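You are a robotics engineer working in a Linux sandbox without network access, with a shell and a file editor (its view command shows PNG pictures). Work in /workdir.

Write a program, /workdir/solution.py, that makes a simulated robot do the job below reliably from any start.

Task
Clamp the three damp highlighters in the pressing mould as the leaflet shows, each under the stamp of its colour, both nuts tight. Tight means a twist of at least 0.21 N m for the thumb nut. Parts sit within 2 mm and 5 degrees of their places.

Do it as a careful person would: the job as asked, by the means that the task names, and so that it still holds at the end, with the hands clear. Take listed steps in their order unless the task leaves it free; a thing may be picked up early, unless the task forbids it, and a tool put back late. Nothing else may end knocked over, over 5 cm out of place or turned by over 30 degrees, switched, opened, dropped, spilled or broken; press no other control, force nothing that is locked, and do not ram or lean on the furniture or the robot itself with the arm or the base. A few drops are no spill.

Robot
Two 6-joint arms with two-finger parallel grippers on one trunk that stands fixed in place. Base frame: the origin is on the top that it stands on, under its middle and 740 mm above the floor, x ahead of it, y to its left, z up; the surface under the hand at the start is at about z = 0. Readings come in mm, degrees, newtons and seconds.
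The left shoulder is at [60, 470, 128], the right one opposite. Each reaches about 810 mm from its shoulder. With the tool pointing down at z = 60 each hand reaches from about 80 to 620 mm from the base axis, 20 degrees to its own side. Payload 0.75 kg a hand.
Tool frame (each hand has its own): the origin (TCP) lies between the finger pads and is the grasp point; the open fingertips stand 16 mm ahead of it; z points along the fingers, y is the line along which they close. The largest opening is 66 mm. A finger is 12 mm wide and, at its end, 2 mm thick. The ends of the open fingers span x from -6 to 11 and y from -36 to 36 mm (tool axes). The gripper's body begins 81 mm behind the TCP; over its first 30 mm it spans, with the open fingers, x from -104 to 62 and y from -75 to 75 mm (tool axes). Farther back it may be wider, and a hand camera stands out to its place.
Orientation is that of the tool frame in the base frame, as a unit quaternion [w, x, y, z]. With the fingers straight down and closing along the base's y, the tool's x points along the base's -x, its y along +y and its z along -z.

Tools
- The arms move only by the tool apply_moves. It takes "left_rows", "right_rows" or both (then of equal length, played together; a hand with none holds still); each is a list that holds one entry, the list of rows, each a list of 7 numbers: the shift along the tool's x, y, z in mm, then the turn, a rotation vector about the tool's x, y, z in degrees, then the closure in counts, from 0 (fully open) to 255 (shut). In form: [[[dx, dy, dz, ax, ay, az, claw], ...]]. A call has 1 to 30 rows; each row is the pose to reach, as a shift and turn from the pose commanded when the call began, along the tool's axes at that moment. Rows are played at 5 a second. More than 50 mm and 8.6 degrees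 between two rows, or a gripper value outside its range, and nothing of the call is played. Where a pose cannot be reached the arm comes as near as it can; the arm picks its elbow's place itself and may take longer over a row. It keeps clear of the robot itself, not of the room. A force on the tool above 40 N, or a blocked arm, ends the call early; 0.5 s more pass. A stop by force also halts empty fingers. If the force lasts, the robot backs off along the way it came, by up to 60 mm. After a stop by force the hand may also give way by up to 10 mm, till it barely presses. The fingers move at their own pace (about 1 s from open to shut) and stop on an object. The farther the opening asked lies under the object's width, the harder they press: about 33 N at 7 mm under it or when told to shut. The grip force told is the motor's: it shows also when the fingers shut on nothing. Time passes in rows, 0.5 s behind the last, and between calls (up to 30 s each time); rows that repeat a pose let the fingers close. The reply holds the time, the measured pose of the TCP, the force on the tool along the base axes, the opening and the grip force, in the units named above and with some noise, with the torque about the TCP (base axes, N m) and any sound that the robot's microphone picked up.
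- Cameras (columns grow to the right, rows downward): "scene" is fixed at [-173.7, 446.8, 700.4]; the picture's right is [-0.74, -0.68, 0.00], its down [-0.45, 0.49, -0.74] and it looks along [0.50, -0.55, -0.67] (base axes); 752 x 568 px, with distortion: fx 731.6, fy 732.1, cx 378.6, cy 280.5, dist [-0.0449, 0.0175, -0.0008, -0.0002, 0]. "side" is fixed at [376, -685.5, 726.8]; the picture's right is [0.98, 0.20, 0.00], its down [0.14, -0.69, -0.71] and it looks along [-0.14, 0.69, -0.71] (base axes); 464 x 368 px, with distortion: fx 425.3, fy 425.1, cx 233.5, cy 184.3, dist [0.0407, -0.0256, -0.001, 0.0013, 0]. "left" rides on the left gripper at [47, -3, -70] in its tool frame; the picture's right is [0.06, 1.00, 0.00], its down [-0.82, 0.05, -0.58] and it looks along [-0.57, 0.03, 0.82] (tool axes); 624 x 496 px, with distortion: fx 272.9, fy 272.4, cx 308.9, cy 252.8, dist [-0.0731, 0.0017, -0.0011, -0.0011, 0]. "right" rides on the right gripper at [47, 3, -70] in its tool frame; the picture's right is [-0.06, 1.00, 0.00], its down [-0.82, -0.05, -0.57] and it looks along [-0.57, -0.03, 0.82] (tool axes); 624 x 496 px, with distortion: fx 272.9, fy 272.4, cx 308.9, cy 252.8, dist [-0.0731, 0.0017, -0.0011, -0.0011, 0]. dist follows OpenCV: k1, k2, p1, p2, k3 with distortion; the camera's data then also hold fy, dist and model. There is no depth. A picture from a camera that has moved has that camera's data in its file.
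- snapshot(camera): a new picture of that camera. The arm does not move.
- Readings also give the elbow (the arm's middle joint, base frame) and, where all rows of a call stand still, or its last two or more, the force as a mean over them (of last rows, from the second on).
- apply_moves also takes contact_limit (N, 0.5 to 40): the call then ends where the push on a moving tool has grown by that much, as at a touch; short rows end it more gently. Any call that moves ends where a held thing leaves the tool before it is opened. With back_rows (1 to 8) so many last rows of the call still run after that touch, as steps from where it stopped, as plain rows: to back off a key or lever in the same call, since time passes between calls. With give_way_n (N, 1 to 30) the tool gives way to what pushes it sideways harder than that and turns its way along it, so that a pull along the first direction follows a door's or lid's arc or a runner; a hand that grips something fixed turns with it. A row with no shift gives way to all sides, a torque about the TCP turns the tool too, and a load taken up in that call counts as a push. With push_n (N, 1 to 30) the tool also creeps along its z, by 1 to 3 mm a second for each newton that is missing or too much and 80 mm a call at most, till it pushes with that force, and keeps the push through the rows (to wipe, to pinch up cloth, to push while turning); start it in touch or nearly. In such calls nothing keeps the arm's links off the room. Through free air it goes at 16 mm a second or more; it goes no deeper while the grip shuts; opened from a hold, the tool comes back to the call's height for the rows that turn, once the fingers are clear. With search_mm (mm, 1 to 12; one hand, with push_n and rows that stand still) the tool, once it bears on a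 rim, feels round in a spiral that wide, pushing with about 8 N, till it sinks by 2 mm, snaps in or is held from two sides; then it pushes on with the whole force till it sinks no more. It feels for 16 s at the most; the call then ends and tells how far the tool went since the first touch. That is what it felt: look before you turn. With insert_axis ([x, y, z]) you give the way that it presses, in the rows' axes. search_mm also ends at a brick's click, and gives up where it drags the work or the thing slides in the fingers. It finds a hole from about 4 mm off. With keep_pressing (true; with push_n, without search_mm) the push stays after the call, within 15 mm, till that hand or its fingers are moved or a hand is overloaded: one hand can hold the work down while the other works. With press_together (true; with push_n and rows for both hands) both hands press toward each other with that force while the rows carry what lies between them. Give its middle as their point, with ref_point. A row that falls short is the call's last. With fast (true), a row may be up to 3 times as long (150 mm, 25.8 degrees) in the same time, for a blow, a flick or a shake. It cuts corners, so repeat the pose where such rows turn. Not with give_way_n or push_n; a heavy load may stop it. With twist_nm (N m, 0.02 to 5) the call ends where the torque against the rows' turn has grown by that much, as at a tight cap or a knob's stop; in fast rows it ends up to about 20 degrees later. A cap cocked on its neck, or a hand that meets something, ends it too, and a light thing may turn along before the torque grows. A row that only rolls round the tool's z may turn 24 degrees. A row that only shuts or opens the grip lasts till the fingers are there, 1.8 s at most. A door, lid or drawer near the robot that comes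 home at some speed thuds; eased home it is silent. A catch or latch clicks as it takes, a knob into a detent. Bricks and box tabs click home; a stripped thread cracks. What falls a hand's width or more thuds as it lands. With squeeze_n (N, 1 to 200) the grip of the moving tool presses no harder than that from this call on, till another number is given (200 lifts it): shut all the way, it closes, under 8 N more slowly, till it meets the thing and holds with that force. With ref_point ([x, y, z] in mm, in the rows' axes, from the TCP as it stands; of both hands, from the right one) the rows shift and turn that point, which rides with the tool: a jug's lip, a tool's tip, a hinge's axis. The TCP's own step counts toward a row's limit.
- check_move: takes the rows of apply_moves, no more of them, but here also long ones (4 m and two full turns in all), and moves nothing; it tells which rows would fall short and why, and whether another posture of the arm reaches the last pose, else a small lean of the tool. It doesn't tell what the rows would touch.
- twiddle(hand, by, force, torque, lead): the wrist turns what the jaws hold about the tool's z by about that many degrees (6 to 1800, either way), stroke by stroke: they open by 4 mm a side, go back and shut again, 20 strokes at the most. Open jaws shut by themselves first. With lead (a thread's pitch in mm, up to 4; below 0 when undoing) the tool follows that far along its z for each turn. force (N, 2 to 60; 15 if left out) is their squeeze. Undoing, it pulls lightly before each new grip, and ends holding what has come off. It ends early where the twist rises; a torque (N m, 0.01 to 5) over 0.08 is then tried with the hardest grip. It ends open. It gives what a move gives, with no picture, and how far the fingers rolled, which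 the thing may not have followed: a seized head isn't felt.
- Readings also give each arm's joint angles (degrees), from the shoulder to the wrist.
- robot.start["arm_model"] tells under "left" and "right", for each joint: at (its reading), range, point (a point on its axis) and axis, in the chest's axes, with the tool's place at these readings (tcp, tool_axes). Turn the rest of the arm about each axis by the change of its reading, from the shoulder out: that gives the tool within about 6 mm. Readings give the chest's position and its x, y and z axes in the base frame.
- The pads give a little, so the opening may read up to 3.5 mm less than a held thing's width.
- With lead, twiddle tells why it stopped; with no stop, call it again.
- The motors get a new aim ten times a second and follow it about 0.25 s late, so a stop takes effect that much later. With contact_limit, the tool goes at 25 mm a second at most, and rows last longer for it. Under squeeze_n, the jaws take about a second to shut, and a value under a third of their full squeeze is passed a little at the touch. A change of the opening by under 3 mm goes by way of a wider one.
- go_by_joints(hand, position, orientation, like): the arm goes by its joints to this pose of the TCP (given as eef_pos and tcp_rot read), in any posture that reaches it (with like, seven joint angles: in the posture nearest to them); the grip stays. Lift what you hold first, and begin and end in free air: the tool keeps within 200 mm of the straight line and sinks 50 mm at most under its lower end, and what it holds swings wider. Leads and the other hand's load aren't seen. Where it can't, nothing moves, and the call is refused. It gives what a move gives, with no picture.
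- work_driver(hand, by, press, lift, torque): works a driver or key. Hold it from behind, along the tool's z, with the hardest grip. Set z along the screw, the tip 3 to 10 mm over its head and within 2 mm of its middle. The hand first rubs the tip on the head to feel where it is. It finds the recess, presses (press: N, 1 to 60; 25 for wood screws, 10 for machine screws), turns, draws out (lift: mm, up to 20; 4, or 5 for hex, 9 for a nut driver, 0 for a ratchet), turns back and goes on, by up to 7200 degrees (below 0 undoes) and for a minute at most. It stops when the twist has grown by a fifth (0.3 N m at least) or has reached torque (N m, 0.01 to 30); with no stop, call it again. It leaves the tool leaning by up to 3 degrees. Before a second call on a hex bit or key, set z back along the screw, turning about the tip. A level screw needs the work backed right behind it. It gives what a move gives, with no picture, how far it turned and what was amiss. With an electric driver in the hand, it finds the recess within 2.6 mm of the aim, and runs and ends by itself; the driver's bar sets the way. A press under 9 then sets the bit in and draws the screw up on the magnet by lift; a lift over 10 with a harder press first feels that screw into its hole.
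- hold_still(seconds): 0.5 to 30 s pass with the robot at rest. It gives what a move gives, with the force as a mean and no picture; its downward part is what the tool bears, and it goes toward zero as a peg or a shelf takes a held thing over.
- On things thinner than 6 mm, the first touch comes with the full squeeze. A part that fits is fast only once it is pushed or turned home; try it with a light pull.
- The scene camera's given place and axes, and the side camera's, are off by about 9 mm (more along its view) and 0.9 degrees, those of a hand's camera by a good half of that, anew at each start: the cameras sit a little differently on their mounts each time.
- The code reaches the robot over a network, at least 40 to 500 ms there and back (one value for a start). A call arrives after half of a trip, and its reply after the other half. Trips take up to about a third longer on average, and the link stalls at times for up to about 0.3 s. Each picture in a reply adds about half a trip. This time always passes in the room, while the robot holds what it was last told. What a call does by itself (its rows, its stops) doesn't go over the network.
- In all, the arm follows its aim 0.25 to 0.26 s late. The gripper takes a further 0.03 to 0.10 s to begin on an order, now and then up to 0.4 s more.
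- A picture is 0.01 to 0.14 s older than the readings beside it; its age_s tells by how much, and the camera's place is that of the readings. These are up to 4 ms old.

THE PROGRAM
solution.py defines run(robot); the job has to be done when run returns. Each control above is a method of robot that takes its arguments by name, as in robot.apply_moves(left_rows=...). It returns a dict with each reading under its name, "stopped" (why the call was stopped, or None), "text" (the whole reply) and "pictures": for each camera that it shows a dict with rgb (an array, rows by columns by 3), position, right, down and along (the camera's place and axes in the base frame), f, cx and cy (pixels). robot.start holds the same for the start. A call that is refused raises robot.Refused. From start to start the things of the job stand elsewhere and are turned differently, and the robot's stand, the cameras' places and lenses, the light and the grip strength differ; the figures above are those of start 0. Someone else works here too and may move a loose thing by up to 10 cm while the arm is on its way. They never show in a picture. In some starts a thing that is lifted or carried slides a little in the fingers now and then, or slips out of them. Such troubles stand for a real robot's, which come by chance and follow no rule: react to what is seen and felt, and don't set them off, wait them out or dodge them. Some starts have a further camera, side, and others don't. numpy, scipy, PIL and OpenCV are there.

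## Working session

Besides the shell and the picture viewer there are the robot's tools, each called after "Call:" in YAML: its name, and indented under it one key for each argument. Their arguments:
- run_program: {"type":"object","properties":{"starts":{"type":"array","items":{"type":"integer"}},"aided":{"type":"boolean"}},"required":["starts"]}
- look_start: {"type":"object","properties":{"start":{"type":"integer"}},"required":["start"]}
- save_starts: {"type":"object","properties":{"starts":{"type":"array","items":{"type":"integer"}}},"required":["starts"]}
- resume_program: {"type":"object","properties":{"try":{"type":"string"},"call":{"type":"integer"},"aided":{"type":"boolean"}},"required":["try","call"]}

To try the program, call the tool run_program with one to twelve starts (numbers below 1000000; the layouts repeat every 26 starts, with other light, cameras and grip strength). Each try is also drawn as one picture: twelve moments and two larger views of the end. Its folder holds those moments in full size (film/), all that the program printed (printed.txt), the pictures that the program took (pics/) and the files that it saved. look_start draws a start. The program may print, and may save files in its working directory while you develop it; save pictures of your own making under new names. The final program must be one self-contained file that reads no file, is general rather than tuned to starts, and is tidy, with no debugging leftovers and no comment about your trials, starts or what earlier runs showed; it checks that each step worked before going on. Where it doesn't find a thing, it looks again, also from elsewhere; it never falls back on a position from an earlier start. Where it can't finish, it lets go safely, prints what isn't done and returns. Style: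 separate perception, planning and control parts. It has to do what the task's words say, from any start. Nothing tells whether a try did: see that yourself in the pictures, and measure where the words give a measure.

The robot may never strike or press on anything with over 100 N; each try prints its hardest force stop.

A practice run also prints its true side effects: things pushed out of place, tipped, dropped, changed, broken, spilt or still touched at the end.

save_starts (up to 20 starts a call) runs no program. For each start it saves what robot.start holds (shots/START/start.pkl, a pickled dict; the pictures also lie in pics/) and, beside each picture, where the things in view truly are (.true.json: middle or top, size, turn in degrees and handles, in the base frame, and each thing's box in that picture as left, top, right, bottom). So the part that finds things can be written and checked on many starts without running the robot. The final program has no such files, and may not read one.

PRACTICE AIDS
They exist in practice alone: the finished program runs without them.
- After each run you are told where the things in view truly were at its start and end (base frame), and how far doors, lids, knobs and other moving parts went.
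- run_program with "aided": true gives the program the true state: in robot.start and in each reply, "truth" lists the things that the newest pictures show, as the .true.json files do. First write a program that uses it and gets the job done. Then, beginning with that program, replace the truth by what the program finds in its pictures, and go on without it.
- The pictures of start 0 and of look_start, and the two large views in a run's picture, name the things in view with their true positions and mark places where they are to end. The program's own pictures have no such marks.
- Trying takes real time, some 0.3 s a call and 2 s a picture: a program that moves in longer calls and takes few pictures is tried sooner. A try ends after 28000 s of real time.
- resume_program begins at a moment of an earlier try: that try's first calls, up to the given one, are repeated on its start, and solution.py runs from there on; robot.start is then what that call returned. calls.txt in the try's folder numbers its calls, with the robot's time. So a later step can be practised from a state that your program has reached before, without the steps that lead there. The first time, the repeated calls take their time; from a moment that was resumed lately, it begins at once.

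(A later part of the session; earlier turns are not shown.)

```bash
cd /workdir; cat src/e_plan.py
```

```text
# --------------------------------------------------------------------------------------
# Planning
# --------------------------------------------------------------------------------------

DOWN = np.diag([-1.0, 1.0, -1.0])
FAR = 40.0            # what is farther off than this is not in the way
OPEN_RADIUS = 250.0   # at this distance from the robot's post a hand can roll freely
WANTED_ROOM = np.array([[15.0], [13.0]])   # round the fingertips, and round the rest of the hand
ROUTE_RISES = np.array([0, 5, 10, 15, 20, 26, 33, 42, 52, 63, 75, 95, 120, 150, 190])
HANDOVER = (230, 0, 230)   # where one hand passes a part to the other


class Setback(Exception):
    """A step did not work; the part is looked for and tried again."""


class Failure(Exception):
    """The job cannot be finished."""


@dataclass(frozen=True)
class Handling:
    """How a kind of part is held."""
    width: float          # between the pads
    opening: float        # on the way down
    tip_height: float     # of the fingertips over the part's underside
    squeeze: float
    turns: tuple          # of the tool about the part's axis
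    leans: tuple          # of the tool about its closing line
    firm: bool = False    # its tilt shows poorly in pictures, so it is taken as it was gripped
    pad_x: float = 3.0    # where the part's axis lies across the pads
    swing: float = 8.0    # about how far it swings when it slides; little if it hangs low


ANY_TURN = tuple(range(0, 360, 15))
PAN_GRIP = Handling(44, 58, 2.8, 14, ANY_TURN, (0, -8, 8))
PLATE_GRIP = Handling(56, 66, 2.2, 30, (0, 180), (0, -7, 7, -14, 14, -21, 21))
STAMP_GRIP = Handling(21, 40, 12.5, 25, ANY_TURN, (0, -8, 8, -16, 16), True, swing=1.0)
BAR_GRIP = Handling(26, 44, 2.2, 30, (0, 180), (0, -7, 7, -14, 14, -21, 21))
NUT_GRIP = Handling(29.5, 46, 4.0, 20, ANY_TURN, (0, -10, 10, -20, 20), True, 0.0)
WELL_HOOK = Handling(0, 0, 4.5, 12, ANY_TURN, (0,))
HOLE_HOOK = Handling(0, 0, 4.5, 12, ANY_TURN, (-22,), pad_x=9.5)

POWDER_TOP = POCKET_FLOOR + 8
BAR_TOP = POWDER_TOP + 32 + 10
THREAD_START = STUD_TOP - 6   # where a nut's underside rests before it is turned
PITCH = 1.25


@dataclass
class Step:
    """One part and its seat in the mould's frame."""
    part: Thing
    handling: Handling
    seat: np.ndarray
    entry: float          # how far over its seat it first meets the mould
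    tolerance: float      # how far beside its seat it may be seen
    feet: tuple = (0,)    # the places along it that have to pass the entry

    def offsets(self, frame):
        """How far beside and how far over their places its feet are, for a pose in the mould."""
        feet = np.array([(x, 0, 0) for x in self.feet])
        found = transform(inverse(self.seat) @ frame, feet)
        away = found[np.argsort(found[:, 0])] - feet
        return np.linalg.norm(away[:, :2], axis=1).max(), away[:, 2].max()


def assembly_steps(scene):
    steps = [Step(scene.pans[colour], PAN_GRIP, pose((x, 0, POCKET_FLOOR)),
                  MOULD_TOP - POCKET_FLOOR, 1.0) for colour, x in POCKETS.items()]
    steps += [Step(scene.plate, PLATE_GRIP, pose((0, 0, MOULD_TOP)),
                   STUD_TOP - MOULD_TOP, 2.5, STUDS)]
    steps += [Step(scene.stamps[colour], STAMP_GRIP, pose((x, 0, POWDER_TOP)),
                   MOULD_TOP + 12 - POWDER_TOP, 1.0) for colour, x in POCKETS.items()]
    steps += [Step(scene.bar, BAR_GRIP, pose((0, 0, BAR_TOP - 10)),
                   STUD_TOP - BAR_TOP + 10, 2.5, STUDS)]
    return steps + [Step(nut, NUT_GRIP, pose((x, 0, THREAD_START)), STUD_TOP - THREAD_START, 1.8)
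                    for nut, x in zip(scene.nuts, STUDS)]


def tool_pose(x, y, z, yaw=0.0, lean=0.0):
    """The fingers point down; at yaw 0 the camera is on the robot's side and looks ahead."""
    return pose((x, y, z), rotation((0, 0, yaw)) @ rotation((0, lean, 0)) @ DOWN)


def grip_of(handling, lean):
    """The tool's pose in the frame of the part that it holds."""
    return tool_pose(0, 0, handling.tip_height, 0, lean) @ pose((-handling.pad_x, 0, -FINGERTIP[2]))


def handover_pose(hand, shape):
    """A part between the hands, with its top toward this one, which grips it above and below."""
    return pose(HANDOVER, (-90 if hand == "left" else 90, 0, 0)) @ pose((0, 0, -shape.height / 2))


def gripper_points(opening):
    def slab(xs, ys, z, count):
        grid = np.meshgrid(np.linspace(*xs, count[0]), np.linspace(*ys, count[1]), [z])
        return np.stack(grid, -1).reshape(-1, 3)

    finger = np.vstack([slab((-1 - 0.33 * back, 9.5 + 0.26 * back),
                             (opening / 2, opening / 2 + 2 + 0.45 * back),
                             FINGERTIP[2] - back, (4, 2))
                        for back in (0, 7, 15, 25, 37, 50, 65, 80)])
    return np.vstack([finger, finger * (1, -1, 1), slab((-28, 28), (-75, 75), -81, (4, 9)),
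                      slab((-104, -45), (-22, 22), -81, (4, 3)),
                      slab((36, 68), (-22, 22), -55, (3, 3)),
                      slab((-104, 62), (-25, 25), -130, (6, 2)),
                      slab((-45, 45), (-45, 45), -200, (3, 3))])


class Planner:
    """Chooses hands, grips, free spots and ways that keep clear of what is known."""

    def __init__(self, scene):
        self.scene = scene

    def clearance(self, points, ignored=None):
        """The least distance from the things, for each set of points."""
        flat = points.reshape(-1, 3)
        result = np.full(len(flat), FAR)
        for thing in self.scene.known() + self.scene.fixtures + self.scene.pedestals:
            if thing is not ignored:
                local, solids = transform(inverse(thing.pose), flat), thing.shape.solids
                near = np.flatnonzero(local[:, 2] < thing.shape.height + FAR)
                near = near[solids[0][0].distance(local[near]) < FAR]
                local = local[near]
                for area, _, high in solids:
                    away = np.hypot(np.maximum(area.distance(local), 0),
                                    np.maximum(local[:, 2] - high, 0))
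                    result[near] = np.minimum(result[near], away)
        return result.reshape(len(points), -1).min(1)

    def room(self, tools, opening, part):
        """For each tool pose, how far the fingertips and the rest of the hand keep from things."""
        local = gripper_points(opening)
        points = np.array([transform(tool, local) for tool in tools])
        tips, rest = points[:, local[:, 2] > 5], points[:, local[:, 2] <= 5]
        from_board = np.where(tips[..., 2] < BOARD_TOP, self.scene.board.beyond(tips), FAR)
        return np.array([np.clip(from_board.min(1), 0, self.clearance(tips, part)),
                         self.clearance(rest, part)])

    def opening_for(self, step, tool):
        """The opening on the way down: the usual one, or less where the fingertips need room."""
        openings = np.linspace(step.handling.opening, step.handling.width + 8, 3)
        rooms = [min(self.room([tool], opening, step.part).min(), 5) for opening in openings]
        return openings[np.argmax(rooms + 0.1 * openings)]

    def bearing(self, hand, position):
        x, y = position[:2] - self.scene.eyes[hand].kinematics.shoulder[:2]
        return np.arctan2(y, x) / RAD

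    def twist(self, hand, tool):
        """About how far the wrist is rolled from its middle."""
        heading = np.arctan2(tool[1, 1], tool[0, 1]) / RAD - 90
        return wrap(heading - self.bearing(hand, tool[:3, 3]))

    def spare_reach(self, hand, tool):
        return self.scene.eyes[hand].kinematics.spare_reach(tool)

    def within_reach(self, hand, tool):
        """The pose, drawn toward the shoulder if the arm is too short for it."""
        inward = -rotation((0, 0, self.bearing(hand, tool[:3, 3])))[:, 0]
        while self.spare_reach(hand, tool) < 14 and tool[2, 3] < 400:
            tool = shifted(tool, *3 * inward)
        return tool

    def costs(self, hand, tools, opening, part, rise):
        """How awkward each tool pose is: crowded, far out or with the wrist rolled far."""
        reach = np.array([self.spare_reach(hand, shifted(tool, z=rise)) for tool in tools])
        twist = np.abs([self.twist(hand, tool) for tool in tools])
        if reach.max() < 12:
            return np.full(len(tools), np.inf)
        room = self.room(tools, opening, part)
        crowding = (28 * np.maximum(1 - room / WANTED_ROOM, 0) ** 2 + 100 * (room < 1)).sum(0)
        costs = crowding + np.maximum(40 - reach, 0) ** 2 / 100 + (twist / 70) ** 2
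        return np.where((reach < 12) | (twist > 162), np.inf, costs)

    def best_turn(self, hand, frame, grip, step, opening, rise, change=0.0):
        """The cheapest of the part's equal poses; any but the frame's own costs a change more."""
        frames = [frame @ pose(turn=(0, 0, turn)) for turn in step.handling.turns]
        costs = self.costs(hand, [frame @ grip for frame in frames], opening, step.part, rise)
        costs[1:] += change
        return costs.min(), frames[costs.argmin()] if np.isfinite(costs.min()) else None

    def transfer(self, step, source, goal, rise, leans):
        """The cheapest way to take the part between two frames: its cost, hand and grip."""
        options = [(np.inf, None, None)]
        for hand, lean in itertools.product(HANDS, leans):
            grip = grip_of(step.handling, lean)
            taking = self.best_turn(hand, source, grip, step, step.handling.opening, 35)[0]
            if np.isfinite(taking):
                leaving = self.best_turn(hand, goal, grip, step, step.handling.width + 8, rise)[0]
                options.append((taking + leaving + 0.45 * abs(lean), hand, grip))
        return min(options, key=lambda option: option[0])

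    def free_spots(self, part, count):
        """Level places on the board with room round the part, nearest to the mould first."""
        board, mould = self.scene.board, self.scene.mould
        outline = np.vstack([part.shape.base_points(8.0) * scale for scale in (1, 0.5)])
        spots = [level_pose(*transform(board.pose, (x, y, 0))[:2], BOARD_TOP, yaw_of(mould.pose))
                 for x in range(-240, 241, 20) for y in range(-110, 111, 10)]
        points = np.array([transform(spot, outline) for spot in spots])
        inside = board.shape.footprint.distance(transform(inverse(board.pose), points)).max(1)
        room = self.clearance(points, part)
        costs = [distance(spot, mould.pose) + 0.5 * spot[0, 3] - 3 * min(free, 30)
                 for spot, free in zip(spots, room)]
        chosen = []
        for index in np.argsort(costs):
            if room[index] > 8 and inside[index] < -4 and len(chosen) < count:
                if all(distance(spots[index], other) > 35 for other in chosen):
                    chosen.append(spots[index])
        return chosen

    def resting_place(self, step, hand):
        """The free spot where this hand puts down most easily what it holds, if there is one."""
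        grip = inverse(step.part.pose)
        options = [self.best_turn(hand, spot, grip, step, step.handling.opening, 15)
                   for spot in self.free_spots(step.part, 16)]
        return min(options, key=lambda option: option[0], default=(np.inf, None))[1]

    def is_hemmed_in(self, step):
        """Whether a long part lies against the mould, so that no finger fits between them."""
        shape = step.part.shape
        away = self.scene.mould.beyond(transform(step.part.pose, (0, 0, shape.height)))
        return len(step.feet) > 1 and -5 < away < shape.footprint.half_y + 14

    def drag_for(self, part):
        """The hand that draws such a part off, and the tool's first and last pose.

        The shut fingertips go into the plate's middle well; their corner into a hole of the bar."""
        mould, top = self.scene.mould, part.pose @ pose((0, 0, part.shape.height))
        hook, holes, lead = HOLE_HOOK, STUDS, -1
        if part is self.scene.plate:
            hook, holes, lead = WELL_HOOK, (0,), 7
        length = part.shape.footprint.half_y + 38 - mould.beyond(top[:3, 3])
        lowest = transform(part.pose, part.shape.base_points(20.0))[:, 2].min()
        floor = BOARD_TOP + MOULD_TOP * (lowest > BOARD_TOP + MOULD_TOP - 5)
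        options = []
        for hand, x, turn in itertools.product(HANDS, holes, hook.turns):
            hole = level_pose(*transform(top, (x, 0, 0))[:2], floor, turn)
            tools = [shifted(hole @ grip_of(hook, *hook.leans), *way * mould.outward(top[:3, 3]))
                     for way in (lead, length)]
            options.append((self.costs(hand, tools, 0, part, 35).sum(), hand, tools))
        best = min(options, key=lambda option: option[0])
        if not np.isfinite(best[0]):
            raise Failure("the " + part.name + " cannot be drawn off the mould")
        return best[1:]

    def next_move(self, step):
        """The hand and grip that take the part, and a spot to pass it on by, if one is needed."""
        part, seat = step.part, self.scene.mould.pose @ step.seat
        is_nut = step.handling is NUT_GRIP
        seat_leans = (0,) if is_nut else step.handling.leans
        cost, hand, grip = self.transfer(step, part.pose, seat, step.entry + 15, seat_leans)
        on_edge = len(self.scene.ways_to_lie(part.shape, part.pose)) > 1
        if is_nut and on_edge and tilt_of(part.pose) > 4:
            cost += 500
        options = [(cost, hand, grip, None)]
        for spot in self.free_spots(part, 8) if cost > 30 else []:
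            first, hand, grip = self.transfer(step, part.pose, spot, 15, step.handling.leans)
            second = self.transfer(step, spot, seat, step.entry + 15, seat_leans)[0]
            options.append((first + second + 10, hand, grip, spot))
        best = min(options, key=lambda option: option[0])
        if not np.isfinite(best[0]):
            raise Failure("the " + part.name + " is out of reach")
        return best[1:]

    def between(self, hand, start, goal, shares):
        """Poses on the straight way between two; the wrist rolls the way that it can."""
        twists = np.array([self.twist(hand, tool) for tool in (start, goal)])
        first, last = (rotation((0, 0, -twist - self.bearing(hand, tool[:3, 3]))) @ tool[:3, :3]
                       for twist, tool in zip(twists, (start, goal)))
        tipping, result = rotation_vector(last @ first.T), []
        for share in shares:
            position = start[:3, 3] + share * (goal[:3, 3] - start[:3, 3])
            yaw = self.bearing(hand, position) + twists @ (1 - share, share)
            result.append(pose(position, rotation((0, 0, yaw)) @ rotation(share * tipping) @ first))
        return result

    def side_detours(self, start, goal, held):
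        """The straight way and, for a carried part, those by either side of the mould.

        A detour lists spots to pass, each with the share of the wrist's roll done by then."""
        mould, detours = self.scene.mould.pose, [[]]
        for side in (-1, 1) if held else ():
            along = [transform(inverse(mould), tool[:3, 3])[0] for tool in (start, goal)]
            first, last = (transform(mould, (x, side * (64 + held.shape.footprint.half_y), 0))
                           for x in along)
            detours += [[(last, 1)], [(first, 0.5), (last, 1)]]
        return detours

    @staticmethod
    def open_detours(start, goal):
        """Ways that leave the robot's post, and come to it, head on; the hand rolls in between."""
        first, last = (OPEN_RADIUS * unit(tool[:2, 3]) for tool in (start, goal))
        return [[(first, 0), (last, 1)], [(first, 0), (last, 0), (last, 1)],
                [(first, 0), (first, 1), (last, 1)]]

    def corners(self, hand, start, goal, detour, height):
        """A way at one height; to a higher goal it climbs at the last spot of its detour."""
        inner = self.between(hand, start, goal, [0] + [share for _, share in detour] + [1])
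        for corner, (spot, _) in zip(inner[1:], detour):
            corner[:2, 3] = spot[:2]
        inner.insert(-1, inner[-2].copy())
        for index, corner in enumerate(inner):
            corner[2, 3] = height if index < len(inner) - 2 else max(height, goal[2, 3])
        return [start] + [self.within_reach(hand, tool) for tool in inner] + [goal]

    @staticmethod
    def effort(corners):
        """The length of a way; a stretch counts the more, the farther a part would fall from it."""
        places = np.array([corner[:3, 3] for corner in corners])
        heights = (places[1:, 2] + places[:-1, 2]) / 2 - FINGERTIP[2]
        return np.linalg.norm(np.diff(places, axis=0), axis=1) @ heights

    def route(self, hand, start, goal, opening, held=None):
        """The corners of the clear way that takes the least effort."""
        body, (low, high) = gripper_points(opening), sorted((start[2, 3], goal[2, 3]))
        if held:
            outline = held.shape.base_points(7.0)
            body = np.vstack([body, transform(held.pose, np.r_[outline, outline * (1, 0.4, 1)])])
        kinds = [(self.side_detours(start, goal, held), start[2, 3] if held else high),
                 (self.open_detours(start, goal), low)]
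        for margin, (detours, lowest) in itertools.product((13 if held else 22, 8, 3), kinds):
            ways = [self.corners(hand, start, goal, detour, lowest + rise)
                    for detour in detours for rise in ROUTE_RISES]
            for corners in sorted(ways, key=self.effort):
                if self.is_clear(hand, corners, body, margin):
                    return corners
        raise Setback("there is no clear way for the " + hand + " hand")

    def is_clear(self, hand, corners, body, margin):
        if max(abs(self.twist(hand, corner)) for corner in corners[2:]) > 168:
            return False
        tools = []
        for start, goal in zip(corners, corners[1:]):
            roll = abs(self.twist(hand, goal) - self.twist(hand, start))
            length = distance(start, goal) + 1.5 * roll
            tools += self.between(hand, start, goal, np.linspace(0, 1, 2 + int(length / 14)))
        points = np.array([transform(tool, body) for tool in tools])
        swept = [np.linalg.norm(points[..., :2] - points[end, :, :2], axis=-1).max(1)
                 for end in (0, -1)]
        over_ground = (points[..., 2] - self.scene.ground(points)).min(1)
        room = np.maximum(np.minimum(self.clearance(points), over_ground), 0)
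        return bool((room >= np.minimum(margin, 0.6 * np.minimum(*swept)) - 0.5).all())
```

```bash
cd /workdir; cat src/h_job.py
```

```text
# --------------------------------------------------------------------------------------
# The job
# --------------------------------------------------------------------------------------

OVERVIEWS = {"left": [(330, 170, 250, 0), (300, 130, 170, -80), (170, 170, 250, 0)],
             "right": [(340, -260, 250, 0), (300, -110, 170, 80), (170, -250, 250, 0)]}
FURTHER_VIEWS = {"left": [(380, 60, 200, -30), (250, 250, 220, 60), (230, 100, 220, -130)],
                 "right": [(400, -330, 200, -40), (260, -330, 230, -100), (250, -140, 220, 150)]}
PARKED = {"left": (220, 330, 200, -20), "right": (220, -330, 200, 20)}
CLEAR_OF_BAR = BAR_TOP + 2.2
CLEAR_HEIGHT = 130.0   # of the tool, with the fingertips over all the work
EASING = 0.06          # by so much more a part may lie beside its seat with each new attempt
TIME_LIMIT = 3600.0


class Job:
    def __init__(self, robot):
        self.link, self.scene = Link(robot), Scene(robot.start)
        self.planner = Planner(self.scene)
        self.hands = {name: NutHand(self.link, eye, self.planner)
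                      for name, eye in self.scene.eyes.items()}
        self.steps, self.active = assembly_steps(self.scene), self.hands["right"]
        self.current, self.tight = self.steps[0], False

    def park(self, name):
        hand, goal = self.hands[name], tool_pose(*PARKED[name])
        if distance(hand.tool(), goal) > 30:
            hand.travel(goal)

    def use(self, name):
        """The hand of that name, with the other one out of its way."""
        self.park(HANDS[1 - HANDS.index(name)])
        self.active = self.hands[name]
        return self.active

    def tour(self, views):
        pictures = []
        for name, hand in self.hands.items():
            for view in views[name]:
                hand.move([tool_pose(*view)], 32.0)
                pictures.append(hand.picture())
            hand.move([tool_pose(*PARKED[name])], 32.0)
        return pictures

    def survey(self):
        scene, start = self.scene, self.link.reply
        pictures = [Picture(scene.eyes[name], start["pictures"][name], start) for name in HANDS]
        pictures += self.tour(OVERVIEWS)
        if not scene.calibrate(pictures):
            pictures += self.tour(FURTHER_VIEWS)
            if not scene.calibrate(pictures):
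                raise Failure("the mould was not found")
        scene.survey(pictures)
        if len(scene.known()) < len(scene.parts) + 2:
            self.resurvey(FURTHER_VIEWS)

    def resurvey(self, views):
        for name in HANDS:
            self.park(name)
        pictures = self.tour(views)
        for picture in pictures:
            self.scene.register(picture)
        self.scene.survey(pictures)
        return pictures

    def search(self, part):
        """Looks for a part round the hand that last had to do with it, then everywhere."""
        scene, hand = self.scene, self.active
        place, pictures, part.shape = hand.tool(), [], part.upright
        for turn in (0, 70, -70):
            heading = self.planner.bearing(hand.hand, place[:3, 3]) + turn
            view = tool_pose(*place[:2, 3], 165, heading) @ pose((20, 0, 0))
            hand.travel(self.planner.within_reach(hand.hand, view))
            pictures.append(hand.look())
            if ((part in scene.nuts and scene.find_upturned(part, pictures[-1:], place))
                    or scene.find_near(part, pictures[-1:], place)):
                return
        for views in (OVERVIEWS, FURTHER_VIEWS):
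            pictures += self.resurvey(views)
            if part.pose is not None:
                return
        if part not in scene.pans.values() or not scene.find_upturned(part, pictures, place):
            raise Failure("the " + part.name + " was not found")

    def turn_over(self, step):
        """Passes a part that had fallen over to the other hand, which sets it down upright."""
        giver, taker = sorted(self.hands.values(), key=lambda hand: not hand.held)
        self.park(giver.hand)
        try:
            giver.hold_out(step.part)
            taker.take_over(step, giver)
        finally:
            empty, self.active = (giver, taker) if taker.held else (taker, giver)
            empty.withdraw()
            for hand in (empty, self.active):
                hand.swing(tool_pose(*PARKED[hand.hand]))
        taker.watch(step)
        self.free_hand(step)

    def free_hand(self, step):
        """Puts down what the hand still holds, and brings it up, open and empty."""
        hand, part = self.active, step.part
        if hand.held and hand.holds(step):
            spot = self.planner.resting_place(step, hand.hand)
            try:
                if spot is not None:
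                    return hand.set_down(step, spot)
            except Setback as setback:
                print(setback)
        if hand.held:
            if hand.holds(step):
                hand.touch_down()
            part.pose, part.holder, hand.held = None, None, None
        hand.set_opening(step.handling.opening)
        hand.rise(max(CLEAR_HEIGHT - hand.tool()[2, 3], 0))

    def is_seated(self, step, picture, tolerance):
        scene, part = self.scene, step.part
        lying = scene.in_mould(part)
        part.pose = scene.mould.pose @ level_pose(*lying[:2, 3], step.seat[2, 3], yaw_of(lying))
        spread = (3, 3, 0.1, 0.1, 0.1, 2) if step.handling.firm else (3, 3, 2, 3, 3, 2)
        if scene.refine(part, [picture], spread, 4) < 0.55:
            part.pose = None
            return False
        beside, over = step.offsets(scene.in_mould(part))
        return beside < tolerance and over < 1.2 * len(step.feet) and tilt_of(part.pose) < 3

    def place(self, step, tolerance):
        """One attempt: the part goes to its seat, or to a spot from where it can."""
        part, is_nut = step.part, step.handling is NUT_GRIP
        if part.pose is None:
            self.search(part)
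        if self.planner.is_hemmed_in(step):
            name, way = self.planner.drag_for(part)
            self.use(name).drag(*way)
            part.pose = None
            raise Setback("the " + part.name + " lay against the mould")
        name, grip, spot = self.planner.next_move(step)
        hand = self.use(name)
        hand.approach(step, grip)
        beside, over = step.offsets(self.scene.in_mould(part))
        if is_nut and beside < 6 and abs(over) < 9:
            hand.come_to_nut(part)
        elif (not is_nut and beside < 3 and over < 3
              and self.is_seated(step, hand.last_picture, tolerance)):
            return True
        elif part.pose is None:
            return False
        else:
            hand.take(step, grip)
            if part.shape is not part.upright:
                self.turn_over(step)
                return False
            if spot is not None:
                hand.set_down(step, spot)
                return False
            hand.insert(step)
            if not is_nut:
                return self.is_seated(step, hand.let_go(step), tolerance)
            part.pose, part.holder, hand.held = self.scene.mould.pose @ step.seat, None, None
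            hand.start_thread(part)
        hand.run_down(part, CLEAR_OF_BAR)
        hand.leave_nut()
        return True

    def check_time(self):
        if self.link.reply["time_s"] > TIME_LIMIT:
            raise Failure("the time is up")

    def install(self, step):
        self.current = step
        for attempt in range(10):
            self.check_time()
            try:
                step.part.seated = self.place(step, step.tolerance + attempt * EASING)
            except Setback as setback:
                print(setback)
                self.free_hand(step)
            if step.part.seated:
                return
        raise Failure("the " + step.part.name + " could not be seated")

    def visit(self, nut, skill, amount):
        """Uses a skill on a nut with the hand that reaches it best, anew after a setback."""
        tool = tool_pose(*nut.pose[:3, 3])
        name = max(HANDS, key=lambda hand: self.planner.spare_reach(hand, tool))
        for _ in range(4):
            self.check_time()
            try:
                self.use(name).come_to_nut(nut)
                return skill(self.active, nut, amount)
            except Setback as setback:
                print(setback)
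            finally:
                self.active.leave_nut()
        raise Failure("the " + nut.name + " could not be tightened")

    def tighten(self):
        """Tightens the nuts by turns, till one that was tight has stayed so.

        The bar rocks on an outer stamp, so the nut that meets it first goes down too far by a
        sixth of the other's gap; it is turned back by that much, and the bar ends level."""
        first, second = self.scene.nuts
        gap = max(self.scene.in_mould(first)[2, 3] - BAR_TOP, 0)
        self.visit(second, NutHand.meet_bar, min(30 + 360 * gap / 6 / PITCH, 240))
        self.visit(first, NutHand.screw, SNUG)
        for count, nut in enumerate([second, first] * 4):
            if self.visit(nut, NutHand.screw, TIGHT) < 35 and count > 1:
                break
        else:
            raise Failure("the nuts keep coming loose")
        for nut in self.scene.nuts:
            if abs(self.scene.in_mould(nut)[2, 3] - BAR_TOP) > 3:
                raise Failure("the " + nut.name + " is fast, but not down on the bar")
        self.tight = True

    def work(self):
        self.survey()
        for step in self.steps:
            self.install(step)
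        self.tighten()

    def finish(self):
        """Leaves the hands empty and clear, and tells what is not done."""
        actions = [lambda name=name: self.park(name) for name in HANDS]
        if self.active.held or self.active.tool()[2, 3] < CLEAR_HEIGHT:
            actions.insert(0, lambda: self.free_hand(self.current))
        for action in actions:
            try:
                action()
            except Setback as setback:
                print(setback)
        left = ["the " + part.name + " is not in its place"
                for part in self.scene.parts if not part.seated]
        left += [] if self.tight else ["the nuts are not tight"]
        print("Not done: " + "; ".join(left) if left else "Done: the mould is clamped.")


def run(robot):
    job = Job(robot)
    try:
        job.work()
    except Exception as trouble:   # whatever ends the work, the hands let go safely
        print("Stopped:", trouble)
    job.finish()
```

```bash
cd /workdir; cat src/g_skills.py; sed -n 1,120p src/d_scene.py
```

```text
# --------------------------------------------------------------------------------------
# Control: the skills of a hand
# --------------------------------------------------------------------------------------

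AIMS = ((0, 0), (0, 0), (0.7, 0), (-0.7, 0), (0, 0.7), (0, -0.7))   # round where a hole is expected


class Hand(Arm):
    """Each skill checks its result, and raises Setback where that is amiss."""

    def __init__(self, link, eye, planner):
        super().__init__(link, eye, planner)
        self.scene = planner.scene

    def look(self):
        picture = self.picture()
        self.scene.register(picture)
        return picture

    def holds(self, step):
        return abs(self.opening() + 1 - step.handling.width) < 4

    def rise(self, height):
        """Goes straight up, as far as the arm reaches."""
        tool = self.tool()
        for step in np.linspace(height, 0, 8):
            if self.planner.spare_reach(self.hand, shifted(tool, z=step)) > 6:
                break
        goals = [shifted(tool, z=step)]
        if step < height:
            goals.append(self.planner.within_reach(self.hand, shifted(tool, z=height)))
        self.move(goals, 10)

    def grasp_pose(self, step, grip):
        """Where the tool takes the part as it now lies, with the fingertips off the ground."""
        part, opening = step.part, step.handling.opening
        frame = self.planner.best_turn(self.hand, part.pose, grip, step, opening, 35, 0.5)[1]
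        if frame is None:
            raise Setback("the " + part.name + " lies out of this hand's reach")
        opening = self.planner.opening_for(step, frame @ grip)
        part.pose, points = frame, transform(frame @ grip, gripper_points(opening))
        lift = np.clip((self.scene.surface(points, part) + 1.2 - points[:, 2]).max(), 0, 2.5)
        return shifted(frame @ grip, z=lift)

    def approach(self, step, grip):
        """Comes to just over the part, making sure on the way where it lies."""
        scene, part = self.scene, step.part
        over = part.shape.height - step.handling.tip_height
        self.set_opening(step.handling.opening)
        self.travel(self.planner.within_reach(
            self.hand, shifted(self.grasp_pose(step, grip), z=over + 65)))
        pictures, expected = [self.look()], part.pose
        if scene.relocate(part, pictures) < 0.75:
            if not scene.find_near(part, pictures, expected) or distance(part.pose, expected) > 25:
                raise Setback("the " + part.name + " is not where it was")
        self.travel(shifted(self.grasp_pose(step, grip), z=over + 14))
        pictures.append(self.look())
        if min(scene.relocate(part, pictures), scene.backing(part, pictures[1:])) < 0.6:
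            part.pose = None
            raise Setback("the " + part.name + " has moved")

    def take(self, step, grip):
        """Takes up the part that the hand has approached."""
        part, goal = step.part, self.grasp_pose(step, grip)
        over = part.shape.height - step.handling.tip_height
        opening = self.planner.opening_for(step, part.pose @ grip)
        if opening < step.handling.opening:
            self.set_opening(opening)
        self.move([shifted(goal, z=over + 5)], 5)
        self.settle(shifted(goal, z=over + 5), FINGERTIP, 1.8, 3.0)
        self.move([shifted(goal, z=2)], 4, 0)
        if self.settle(goal, FINGERTIP, 0.9, 0.9, 0.1)[1] < 2.5:
            self.set_opening(0, step.handling.squeeze)
        if not self.holds(step):
            part.pose = None
            raise Setback("the " + part.name + " was missed")
        part.pose, part.holder, part.seated = inverse(self.tool()) @ part.pose, self.hand, False
        part.pose[1, 3], self.held = 0.0, part   # the pads have centred it
        self.rise(14)
        self.watch(step)

    def drag(self, start, end):
        """Hooks the shut fingertips into a part and draws it along."""
        self.set_opening(0, WELL_HOOK.squeeze)
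        self.travel(shifted(start, z=35))
        self.look()
        self.settle(shifted(start, z=35), FINGERTIP, 1.0, 2.0)
        self.follow(self.line(self.tool(), start, 5) + self.line(start, end, 4), 0)
        self.relax()
        self.rise(45)

    def see_held(self, step):
        """Checks that the part is still held, and sees how it sits between the pads."""
        if not self.holds(step):
            raise Setback("the " + step.part.name + " has slipped out")
        handling = step.handling
        return self.scene.relocate_held(step.part, self.look(), handling.firm, handling.swing)

    def watch(self, step):
        if self.see_held(step) < 0.45:
            raise Setback("the " + step.part.name + " has shifted in the fingers")

    def over(self, step, frame, rise):
        """The equal of a frame that the held part is best brought to."""
        best = self.planner.best_turn(self.hand, frame, inverse(step.part.pose), step,
                                      step.handling.width + 8, rise)[1]
        if best is None:
            raise Setback("the " + step.part.name + " cannot be put there as it is held")
        return best

    def let_go(self, step):
        """Opens, rises clear and looks at the part where it has come to lie."""
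        part = step.part
        if self.held:
            part.pose, part.holder, self.held = self.tool() @ part.pose, None, None
        self.set_opening(step.handling.width + 9)
        self.rise(part.shape.height - step.handling.tip_height + 25)
        return self.look()

    def touch_down(self):
        """Lowers the hand till what it holds meets something."""
        goal = self.tool()
        for _ in range(int((goal[2, 3] - FINGERTIP[2]) / 5)):
            goal = shifted(goal, z=-5)
            if not self.move([goal], 3, 0) or difference(self.tool(), goal)[2] > 4:
                break
        self.relax()

    def set_down(self, step, spot):
        part = step.part
        frame = self.over(step, spot, 15)
        self.travel(shifted(frame @ inverse(part.pose), z=14))
        self.see_held(step)
        self.move([shifted(frame @ inverse(part.pose), z=4)], 5)
        self.settle(shifted(frame @ inverse(part.pose), z=0.3), part.pose[:3, 3], 3.0, 1.2, 0)
        if self.scene.relocate(part, [self.let_go(step)]) < 0.6:
            part.pose = None
            raise Setback("the " + part.name + " does not lie where it was put")

    def hold_out(self, part):
        """Turns the hidden face of a part toward the other hand, with room for its fingers."""
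        crosswise = pose(turn=(0, 0, -90 if self.hand == "left" else 90))
        self.swing(handover_pose(self.hand, part.shape) @ crosswise @ inverse(part.pose))

    def take_over(self, step, giver):
        """Takes the part that the other hand holds out."""
        part, grip = step.part, grip_of(step.handling, 0)
        offered = Thing(part.name, part.upright, handover_pose(self.hand, part.upright))
        self.set_opening(FULL_OPENING)
        self.swing(offered.pose @ shifted(grip, z=60))
        for gap, error in ((35, 20), (18, 5), (0, 3)):
            if self.scene.relocate_offered(offered, self.picture(), error) < 0.6:
                raise Setback("the " + part.name + " is not seen in the other hand")
            self.glide(offered.pose @ shifted(grip, z=gap))
        for _ in range(5):
            if distance(self.tool(), offered.pose @ grip) > 1.5:
                self.glide(offered.pose @ grip)
        self.set_opening(0, step.handling.squeeze)
        if not self.holds(step):
            raise Setback("the " + part.name + " was missed in the other hand")
        part.shape, part.pose = offered.shape, inverse(self.tool()) @ offered.pose
        part.pose[1, 3], part.holder, self.held, giver.held = 0.0, self.hand, part, None

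    def withdraw(self):
        """Opens and backs away from the other hand."""
        self.set_opening(FULL_OPENING)
        self.glide(self.tool() @ pose((0, 0, -50)))

    def seat_pose(self, step, frame, height):
        """The tool's pose for the held part at a height over its frame in the mould."""
        return shifted(self.scene.mould.pose @ frame @ inverse(step.part.pose), z=height)

    def held_offsets(self, step):
        self.watch(step)
        return step.offsets(inverse(self.scene.mould.pose) @ self.tool() @ step.part.pose)

    def enter(self, step, frame):
        """Brings the held part a little way on to its studs or into its well."""
        for aim in AIMS:
            aimed = shifted(frame, *aim)
            self.move([self.seat_pose(step, aimed, step.entry + 7)], 5)
            self.watch(step)
            point = step.part.pose[:3, 3]
            if step.entry < 4:
                return
            self.settle(self.seat_pose(step, aimed, step.entry + 3.5), point, 0.5, 1.5)
            self.nudge(self.seat_pose(step, aimed, step.entry - 4.5), point, True)
            if self.held_offsets(step)[1] < step.entry - 1.8:
                return
        raise Setback("the " + step.part.name + " does not go in")

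    def insert(self, step):
        """Brings the held part to its seat; a pan is let go just over its shallow pocket."""
        part, mould = step.part, self.scene.mould
        frame = inverse(mould.pose) @ self.over(step, mould.pose @ step.seat, step.entry + 14)
        self.travel(self.seat_pose(step, frame, step.entry + 14))
        self.watch(step)
        self.enter(step, frame)
        point = part.pose[:3, 3]
        for height in np.linspace(step.entry - 4.5, 8, 1 + int(step.entry / 14))[1:]:
            goal = self.seat_pose(step, frame, height)
            self.move([goal], 3, 0)
            if self.settle(goal, point, 1.2, 2.5, 0)[1] > 4:
                raise Setback("the " + part.name + " sticks on its way down")
        goal = self.seat_pose(step, frame, step.entry + 1.0 if step.entry < 4 else 0.5)
        if self.settle(goal, point, 0.45 * step.tolerance, 1.3, 0.1)[1] > 3:
            raise Setback("the " + part.name + " does not go all the way down")


ROLL_LIMIT = 150.0
NUT_FLATS = 28.3      # the opening with the pads on two flats; any less, and the nut is sliding out
NUT_OPENING = 38.5
LIGHT_SQUEEZE = 12
SNUG = 0.13           # N m
TIGHT = 0.31          # N m as read: the 0.21 asked for, the wrist's friction and a margin
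TIGHT_ENOUGH = 0.27   # N m as read, where the pads slip before TIGHT is reached


class NutHand(Hand):
    """Turns the thumb nuts on their studs by rolling the wrist."""

    def nut_pose(self, nut):
        """The tool's pose round a nut, with the wrist rolled as it is."""
        heading = yaw_of(self.tool() @ pose(turn=DOWN))
        return level_pose(*nut.pose[:3, 3], heading) @ grip_of(NUT_GRIP, 0)

    def release_nut(self):
        if self.opening() < NUT_OPENING - 3:
            self.relax()
            self.set_opening(NUT_OPENING)

    def gauge_nut(self, nut):
        """Lets go of a nut and sees how high its underside stands in the mould."""
        def on_stud(level):
            return self.scene.mould.pose @ pose((STUDS[int(x > 0)], 0, level))

        self.release_nut()
        x, _, expected = self.scene.in_mould(nut)[:3, 3]
        pictures = [self.look()]
        guesses = [(on_stud(expected + z), (0.3, 0.3, 2, 0.1, 0.1, 0.1)) for z in (0, 3, -3)]
        seen = self.scene.best_fit(nut, pictures, guesses, 3) > 0.5
        height = self.scene.in_mould(nut)[2, 3] if seen else expected
        nut.pose = on_stud(height)
        if not seen:
            raise Setback("the " + nut.name + " is not seen on its stud")
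        return height

    def come_to_nut(self, nut):
        heading = self.planner.bearing(self.hand, nut.pose[:3, 3])
        self.set_opening(NUT_OPENING)
        self.travel(level_pose(*nut.pose[:3, 3], heading) @ pose((0, 0, 30)) @ grip_of(NUT_GRIP, 0))
        self.gauge_nut(nut)
        self.settle(shifted(self.nut_pose(nut), z=22), FINGERTIP * UP, 2.0, 4.0)
        self.move([shifted(self.nut_pose(nut), z=2)], 6)

    def leave_nut(self):
        self.release_nut()
        self.rise(40)

    def regrip(self, nut, squeeze, roll=-ROLL_LIMIT):
        """Opens, rolls the wrist back and takes hold of the nut again."""
        self.release_nut()
        self.roll(roll - self.wrist_roll(), 24)
        goal = self.nut_pose(nut)
        self.move([goal])
        beside, over = self.settle(goal, FINGERTIP * UP, 0.7, 1.3)
        if beside < 2.0 and abs(over) < 2.6:
            self.set_opening(0, squeeze)
        if abs(self.opening() - NUT_FLATS - 0.5) > 2:
            raise Setback("the " + nut.name + " was missed on its stud")

    def turn_nut(self, nut, angle):
        """Rolls the wrist as far as it can; returns how far it went."""
        start = self.wrist_roll()
        if not self.roll(min(angle, ROLL_LIMIT - start), 20):
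            raise Setback("the hand was stopped at the " + nut.name)
        rolled = self.wrist_roll() - start
        nut.pose = shifted(nut.pose, z=-PITCH * rolled / 360)
        return rolled

    def twist(self):
        """The torque with which the nut resists."""
        return self.reading("moment")[2]

    def start_thread(self, nut):
        """Turns a nut that rests on its stud, bearing lightly on it."""
        self.nudge(shifted(self.tool(), z=-1.5), FINGERTIP, True)
        self.turn_nut(nut, 300)

    def run_down(self, nut, height):
        """Screws a nut down with long strokes till it is seen at this height, or meets the bar."""
        before = np.inf
        for _ in range(5):
            gap = self.gauge_nut(nut) - height
            if gap < 0.6:
                return
            if gap > before - 0.5:
                self.regrip(nut, LIGHT_SQUEEZE)
                self.start_thread(nut)
                gap -= PITCH
            for angle in np.diff(np.minimum([0, 300, 600, 900], gap / PITCH * 360)):
                if angle > 30:
                    self.regrip(nut, LIGHT_SQUEEZE)
                    self.turn_nut(nut, angle)
                    if self.twist() > SNUG:
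                        return
            before = gap
        raise Setback("the " + nut.name + " does not go down its thread")

    def stroke(self, nut, torque):
        """Turns in short steps toward a torque, till it is reached or the pads may be slipping.

        Returns how far the wrist rolled, and the highest torque that lasted for two steps."""
        angle, rolled, strained, twists, peak = 2.0, 0.0, 0.0, [0.0], 0.0
        narrowest = min(self.opening(), NUT_FLATS) - 0.6
        for _ in range(40):
            rolled += self.turn_nut(nut, angle)
            twists.append(self.twist())
            peak = max(peak, np.mean(twists[-2:]))
            strained += angle * (max(twists) > 0.2)
            if (peak >= torque or strained > 45 or self.opening() < narrowest
                    or self.wrist_roll() > ROLL_LIMIT - 3):
                break
            angle = min(2 * angle, np.clip((TIGHT - twists[-1]) / 0.012, 3, 20))
        return rolled, peak

    def screw(self, nut, torque):
        """Turns a nut till it resists with this torque; returns how far the wrist rolled."""
        total, near_misses = 0.0, 0
        for _ in range(8):
            self.regrip(nut, FULL_SQUEEZE)
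            rolled, peak = self.stroke(nut, torque)
            total, near_misses = total + rolled, near_misses + (peak >= TIGHT_ENOUGH)
            if peak >= torque or near_misses == 3:
                return total
            self.gauge_nut(nut)
        raise Setback("the " + nut.name + " does not get tight")

    def meet_bar(self, nut, back):
        """Screws a nut down till it bears on the bar, and back by an angle."""
        self.screw(nut, SNUG)
        self.regrip(nut, FULL_SQUEEZE, back / 2)
        self.turn_nut(nut, -back)


# --------------------------------------------------------------------------------------
# Perception: the scene
# --------------------------------------------------------------------------------------

HANDS = ("left", "right")
WORKSPACE = (20, 640, -500, 400)
FIRM = 0.01
ALL_ROUND = sorted(itertools.product(np.linspace(-7, 7, 5), repeat=2), key=np.linalg.norm)


class Scene:
    """Where the things are, and how the arms and their cameras err."""

    def __init__(self, start):
        self.eyes = {hand: Eye(start, hand) for hand in HANDS}
        self.board = Thing("board", board_shape())
        self.mould = Thing("mould base", mould_shape())
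        self.leaflet = Thing("leaflet", leaflet_shape())
        self.pans = {colour: Thing(colour + " pan", pan_shape(TINTS[colour])) for colour in POCKETS}
        self.plate = Thing("guide plate", plate_shape())
        self.stamps = {colour: Thing(colour + " stamp", stamp_shape(colour)) for colour in POCKETS}
        self.bar = Thing("clamp bar", bar_shape())
        self.nuts = [Thing(name, nut_shape()) for name in ("first nut", "second nut")]
        self.parts = [*self.pans.values(), self.plate, *self.stamps.values(), self.bar, *self.nuts]
        self.fixtures = [Thing("post", post_shape(), np.eye(4))] + [
            Thing("arm's foot", foot_shape(), pose((*eye.kinematics.shoulder[:2], 0)))
            for eye in self.eyes.values()]
        self.pedestals = []
        self.board.spread = np.array([30, 30, FIRM, FIRM, FIRM, 5])
        self.mould.spread = np.array([10, 10, 0.3, 0.05, 0.05, 3])
        self.estimate = Estimate([self.board, self.mould] + [
            item for eye in self.eyes.values() for item in (eye.error, eye.mount)])

    def known(self, hand=None):
        """The things whose place is known, with what this hand holds."""
        return [thing for thing in [self.mould, self.leaflet] + self.parts
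                if thing.pose is not None and thing.holder in (None, hand)]

    def in_mould(self, thing):
        return inverse(self.mould.pose) @ thing.pose

    def ground(self, points):
        """The height of the table or board under points."""
        if self.board.pose is None:
            return np.zeros(points.shape[:-1])
        return BOARD_TOP * (self.board.beyond(points) < 0)

    def surface(self, points, ignored):
        """The height of what lies right under points."""
        result = self.ground(points)
        for thing in self.known():
            if thing is not ignored:
                area, _, high = thing.shape.solids[0]
                inside = area.distance(transform(inverse(thing.pose), points)) < 0
                result = np.maximum(result, inside * (thing.pose[2, 3] + high))
        return result

    def sightings(self, pictures, things, reach, fingers=False):
        result = []
        for picture in pictures:
            picture.refresh()
            for thing in things + (picture.fingers if fingers and picture.opening > 60 else []):
                others = [other for other in self.known(picture.eye.hand) if other is not thing]
                result.append(sight(picture, thing, others, reach))
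        return result

    def fit_landmarks(self, pictures, things, reaches, fingers=False):
        return self.estimate.fit(lambda reach: self.sightings(pictures, things, reach, fingers),
                                 reaches, [picture.slack for picture in pictures])

    def calibrate(self, pictures):
        """Finds board and mould in some overviews, and with them each arm's errors."""
        prior = self.estimate.covariance
        self.fit_landmarks(pictures, [], (40, 25, 15, 8, 4), fingers=True)
        found = next(Plan(pictures, WORKSPACE, self.ground, 8).candidates(self.board.shape), None)
        if not found:
            return False
        self.board.pose = found[1]
        self.fit_landmarks(pictures, [self.board], (40, 25, 14, 8, 4, 3))
        self.balance(pictures)
        window = self.window(self.board.pose, 200)
        if not any(self.find(self.mould, Plan([picture], window, self.ground, 2.5))
                   for picture in pictures):
            return False
        self.mould.pose = level_pose(*self.mould.pose[:2, 3], BOARD_TOP, yaw_of(self.mould.pose))
        self.estimate.covariance = prior
        self.fit_landmarks(pictures, [self.board, self.mould], (10, 6, 4, 3, 2), fingers=True)
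        return support(self.sightings(pictures, [self.mould], 2))[0] > 0.7

    def balance(self, pictures):
        """Takes the board's colour in each camera as its grey."""
        grid = np.meshgrid(np.arange(-270, 271, 10), np.arange(-130, 131, 10), [BOARD_TOP])
        points = transform(self.board.pose, np.stack(grid, -1)[:, :, 0])
        for eye in self.eyes.values():
            own, colours = [picture for picture in pictures if picture.eye is eye], []
            for picture in own:
                pixels, shown = picture.project(points)
                shown &= ~picture.behind_fingers(points, 3.0)
                colours.append(picture.colours(pixels)[shown])
            eye.grey = eye.grey * np.median(np.vstack(colours), axis=0)

    def survey(self, pictures):
        """Searches the whole table for the things that are not known yet."""
        for things, cell in (([self.leaflet, self.plate, self.bar], 4),
                             ([*self.pans.values(), *self.stamps.values(), *self.nuts], 2)):
            plan = Plan(pictures, WORKSPACE, self.ground, cell)
            for thing in things:
                if thing.pose is None and self.find(thing, plan):
                    self.note_pedestal(thing)

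    def note_pedestal(self, thing):
        if thing in self.pans.values() and thing.pose[2, 3] > BOARD_TOP + 4:
            self.pedestals.append(Thing("pedestal", pedestal_shape(),
                                        level_pose(*thing.pose[:2, 3], BOARD_TOP)))

    def register(self, picture):
        """Corrects the arm's errors, and follows the mould, which stands loose on the board."""
        before, landmarks = self.mould.pose, [self.board, self.mould]
```

```bash
cd /workdir; cat /tmp/t3.py; cat dev/sub.py; cat dev/tr.sh; cat dev/sum.py; ls runs | tail -30
```

```text
exec(open('/workdir/dev/lg.py').read())
for S,ms in ((202,(87,114)),(203,(83,)),(206,(92,122,150)),(207,(68,97))):
    for m in ms:
        s,pic,tr=pic_at(f'033_start{S}',m,reg=False)
        L=max([x for x in tr if 'nut' in x['name'] and 'centre' in x],key=lambda x:x['centre'][2])
        t=Thing('n',nut_shape(),handover_pose(pic.eye.hand,nut_shape())); t0=time.time()
        print(S,m,round(s.relocate_offered(t,pic,20),2),transform(t.pose,(0,0,8.5))-L['centre'],round(time.time()-t0,1))
for run,m,nm in [('032_start206',109,'plate'),('032_start210',384,'plate'),('032_start221',333,'plate'),('032_start201',393,'plate'),('032_start205',312,'bar'),('032_start208',311,'bar')]:
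    s,pic,tr=pic_at(run,m); t=getattr(s,nm); L=[x for x in tr if t.name in x['name'] and 'centre' in x][0]
    ok=s.find_near(t,[pic],pic.tool()); step=[x for x in assembly_steps(s) if x.part is t][0]; P=Planner(s)
    h,w=P.drag_for(t)
    print(run,P.is_hemmed_in(step),L['centre'],h,[transform(x,FINGERTIP) for x in w],round(yaw_of(w[0]@pose(turn=DOWN))),P.room(w,0,t).ravel(),[round(P.spare_reach(h,x)) for x in w])
def sub(path, *pairs):
    path='/workdir/'+path; s=open(path).read()
    for a,b in pairs:
        assert s.count(a)==1,(path,a,s.count(a))
        s=s.replace(a,b)
    open(path,'w').write(s)
def span(path,a,b,new):
    path='/workdir/'+path; s=open(path).read(); assert s.count(a)==1,(a,s.count(a)); i=s.index(a); j=s.index(b,i+1) if b else len(s)
    open(path,'w').write(s[:i]+new+s[j:])
#!/bin/bash
# tr.sh run from to [grep-pattern] : compact trace
awk -v a=$2 -v b=$3 '{n=substr($1,2)+0} n>=a && n<=b' /workdir/runs/$1/trace.txt | grep -E "${4:-.}" | sed -E 's/ +/ /g; s/^\[([0-9]+) [0-9]+s\]/\1/; s/\[ /[/g; s/ \]/]/g; s/np.float64//g; s/est-true/e-t/; s/guide |clamp |first |second //' | cut -c1-${W:-150}
import pickle,sys,numpy as np,re,glob
for d in sorted(glob.glob(f'/workdir/runs/{sys.argv[1]}_start*')):
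    st,log=pickle.load(open(d+'/log.pkl','rb')); F=[]
    for n,(name,kw,r) in enumerate(log,1):
        if isinstance(r,dict) and 'right_contact_force' in r:
            F.append((max(np.linalg.norm(r[h+'_contact_force']) for h in('left','right')),n))
    tr=open(d+'/trace.txt').read().split('\n')
    ev=[re.sub(r' +',' ',re.sub(r'^\[(\d+) \d+s\]',r'\1',l))[:70] for l in tr if re.search('SETBACK|UNSETT|SEATED.*False|FIND MOULD|REFUSED',l)]
    print(d[-3:],'F',[(round(f),n) for f,n in sorted(F)[-3:]],' | '.join(ev))
032_start205
032_start206
032_start207
032_start208
032_start210
032_start211
032_start212
032_start213
032_start221
033_start200
033_start201
033_start202
033_start203
033_start204
033_start205
033_start206
033_start207
033_start208
033_start209
034_start201
034_start203
034_start209
034_start210
034_start211
034_start212
034_start213
034_start214
034_start215
034_start217
034_start220
```

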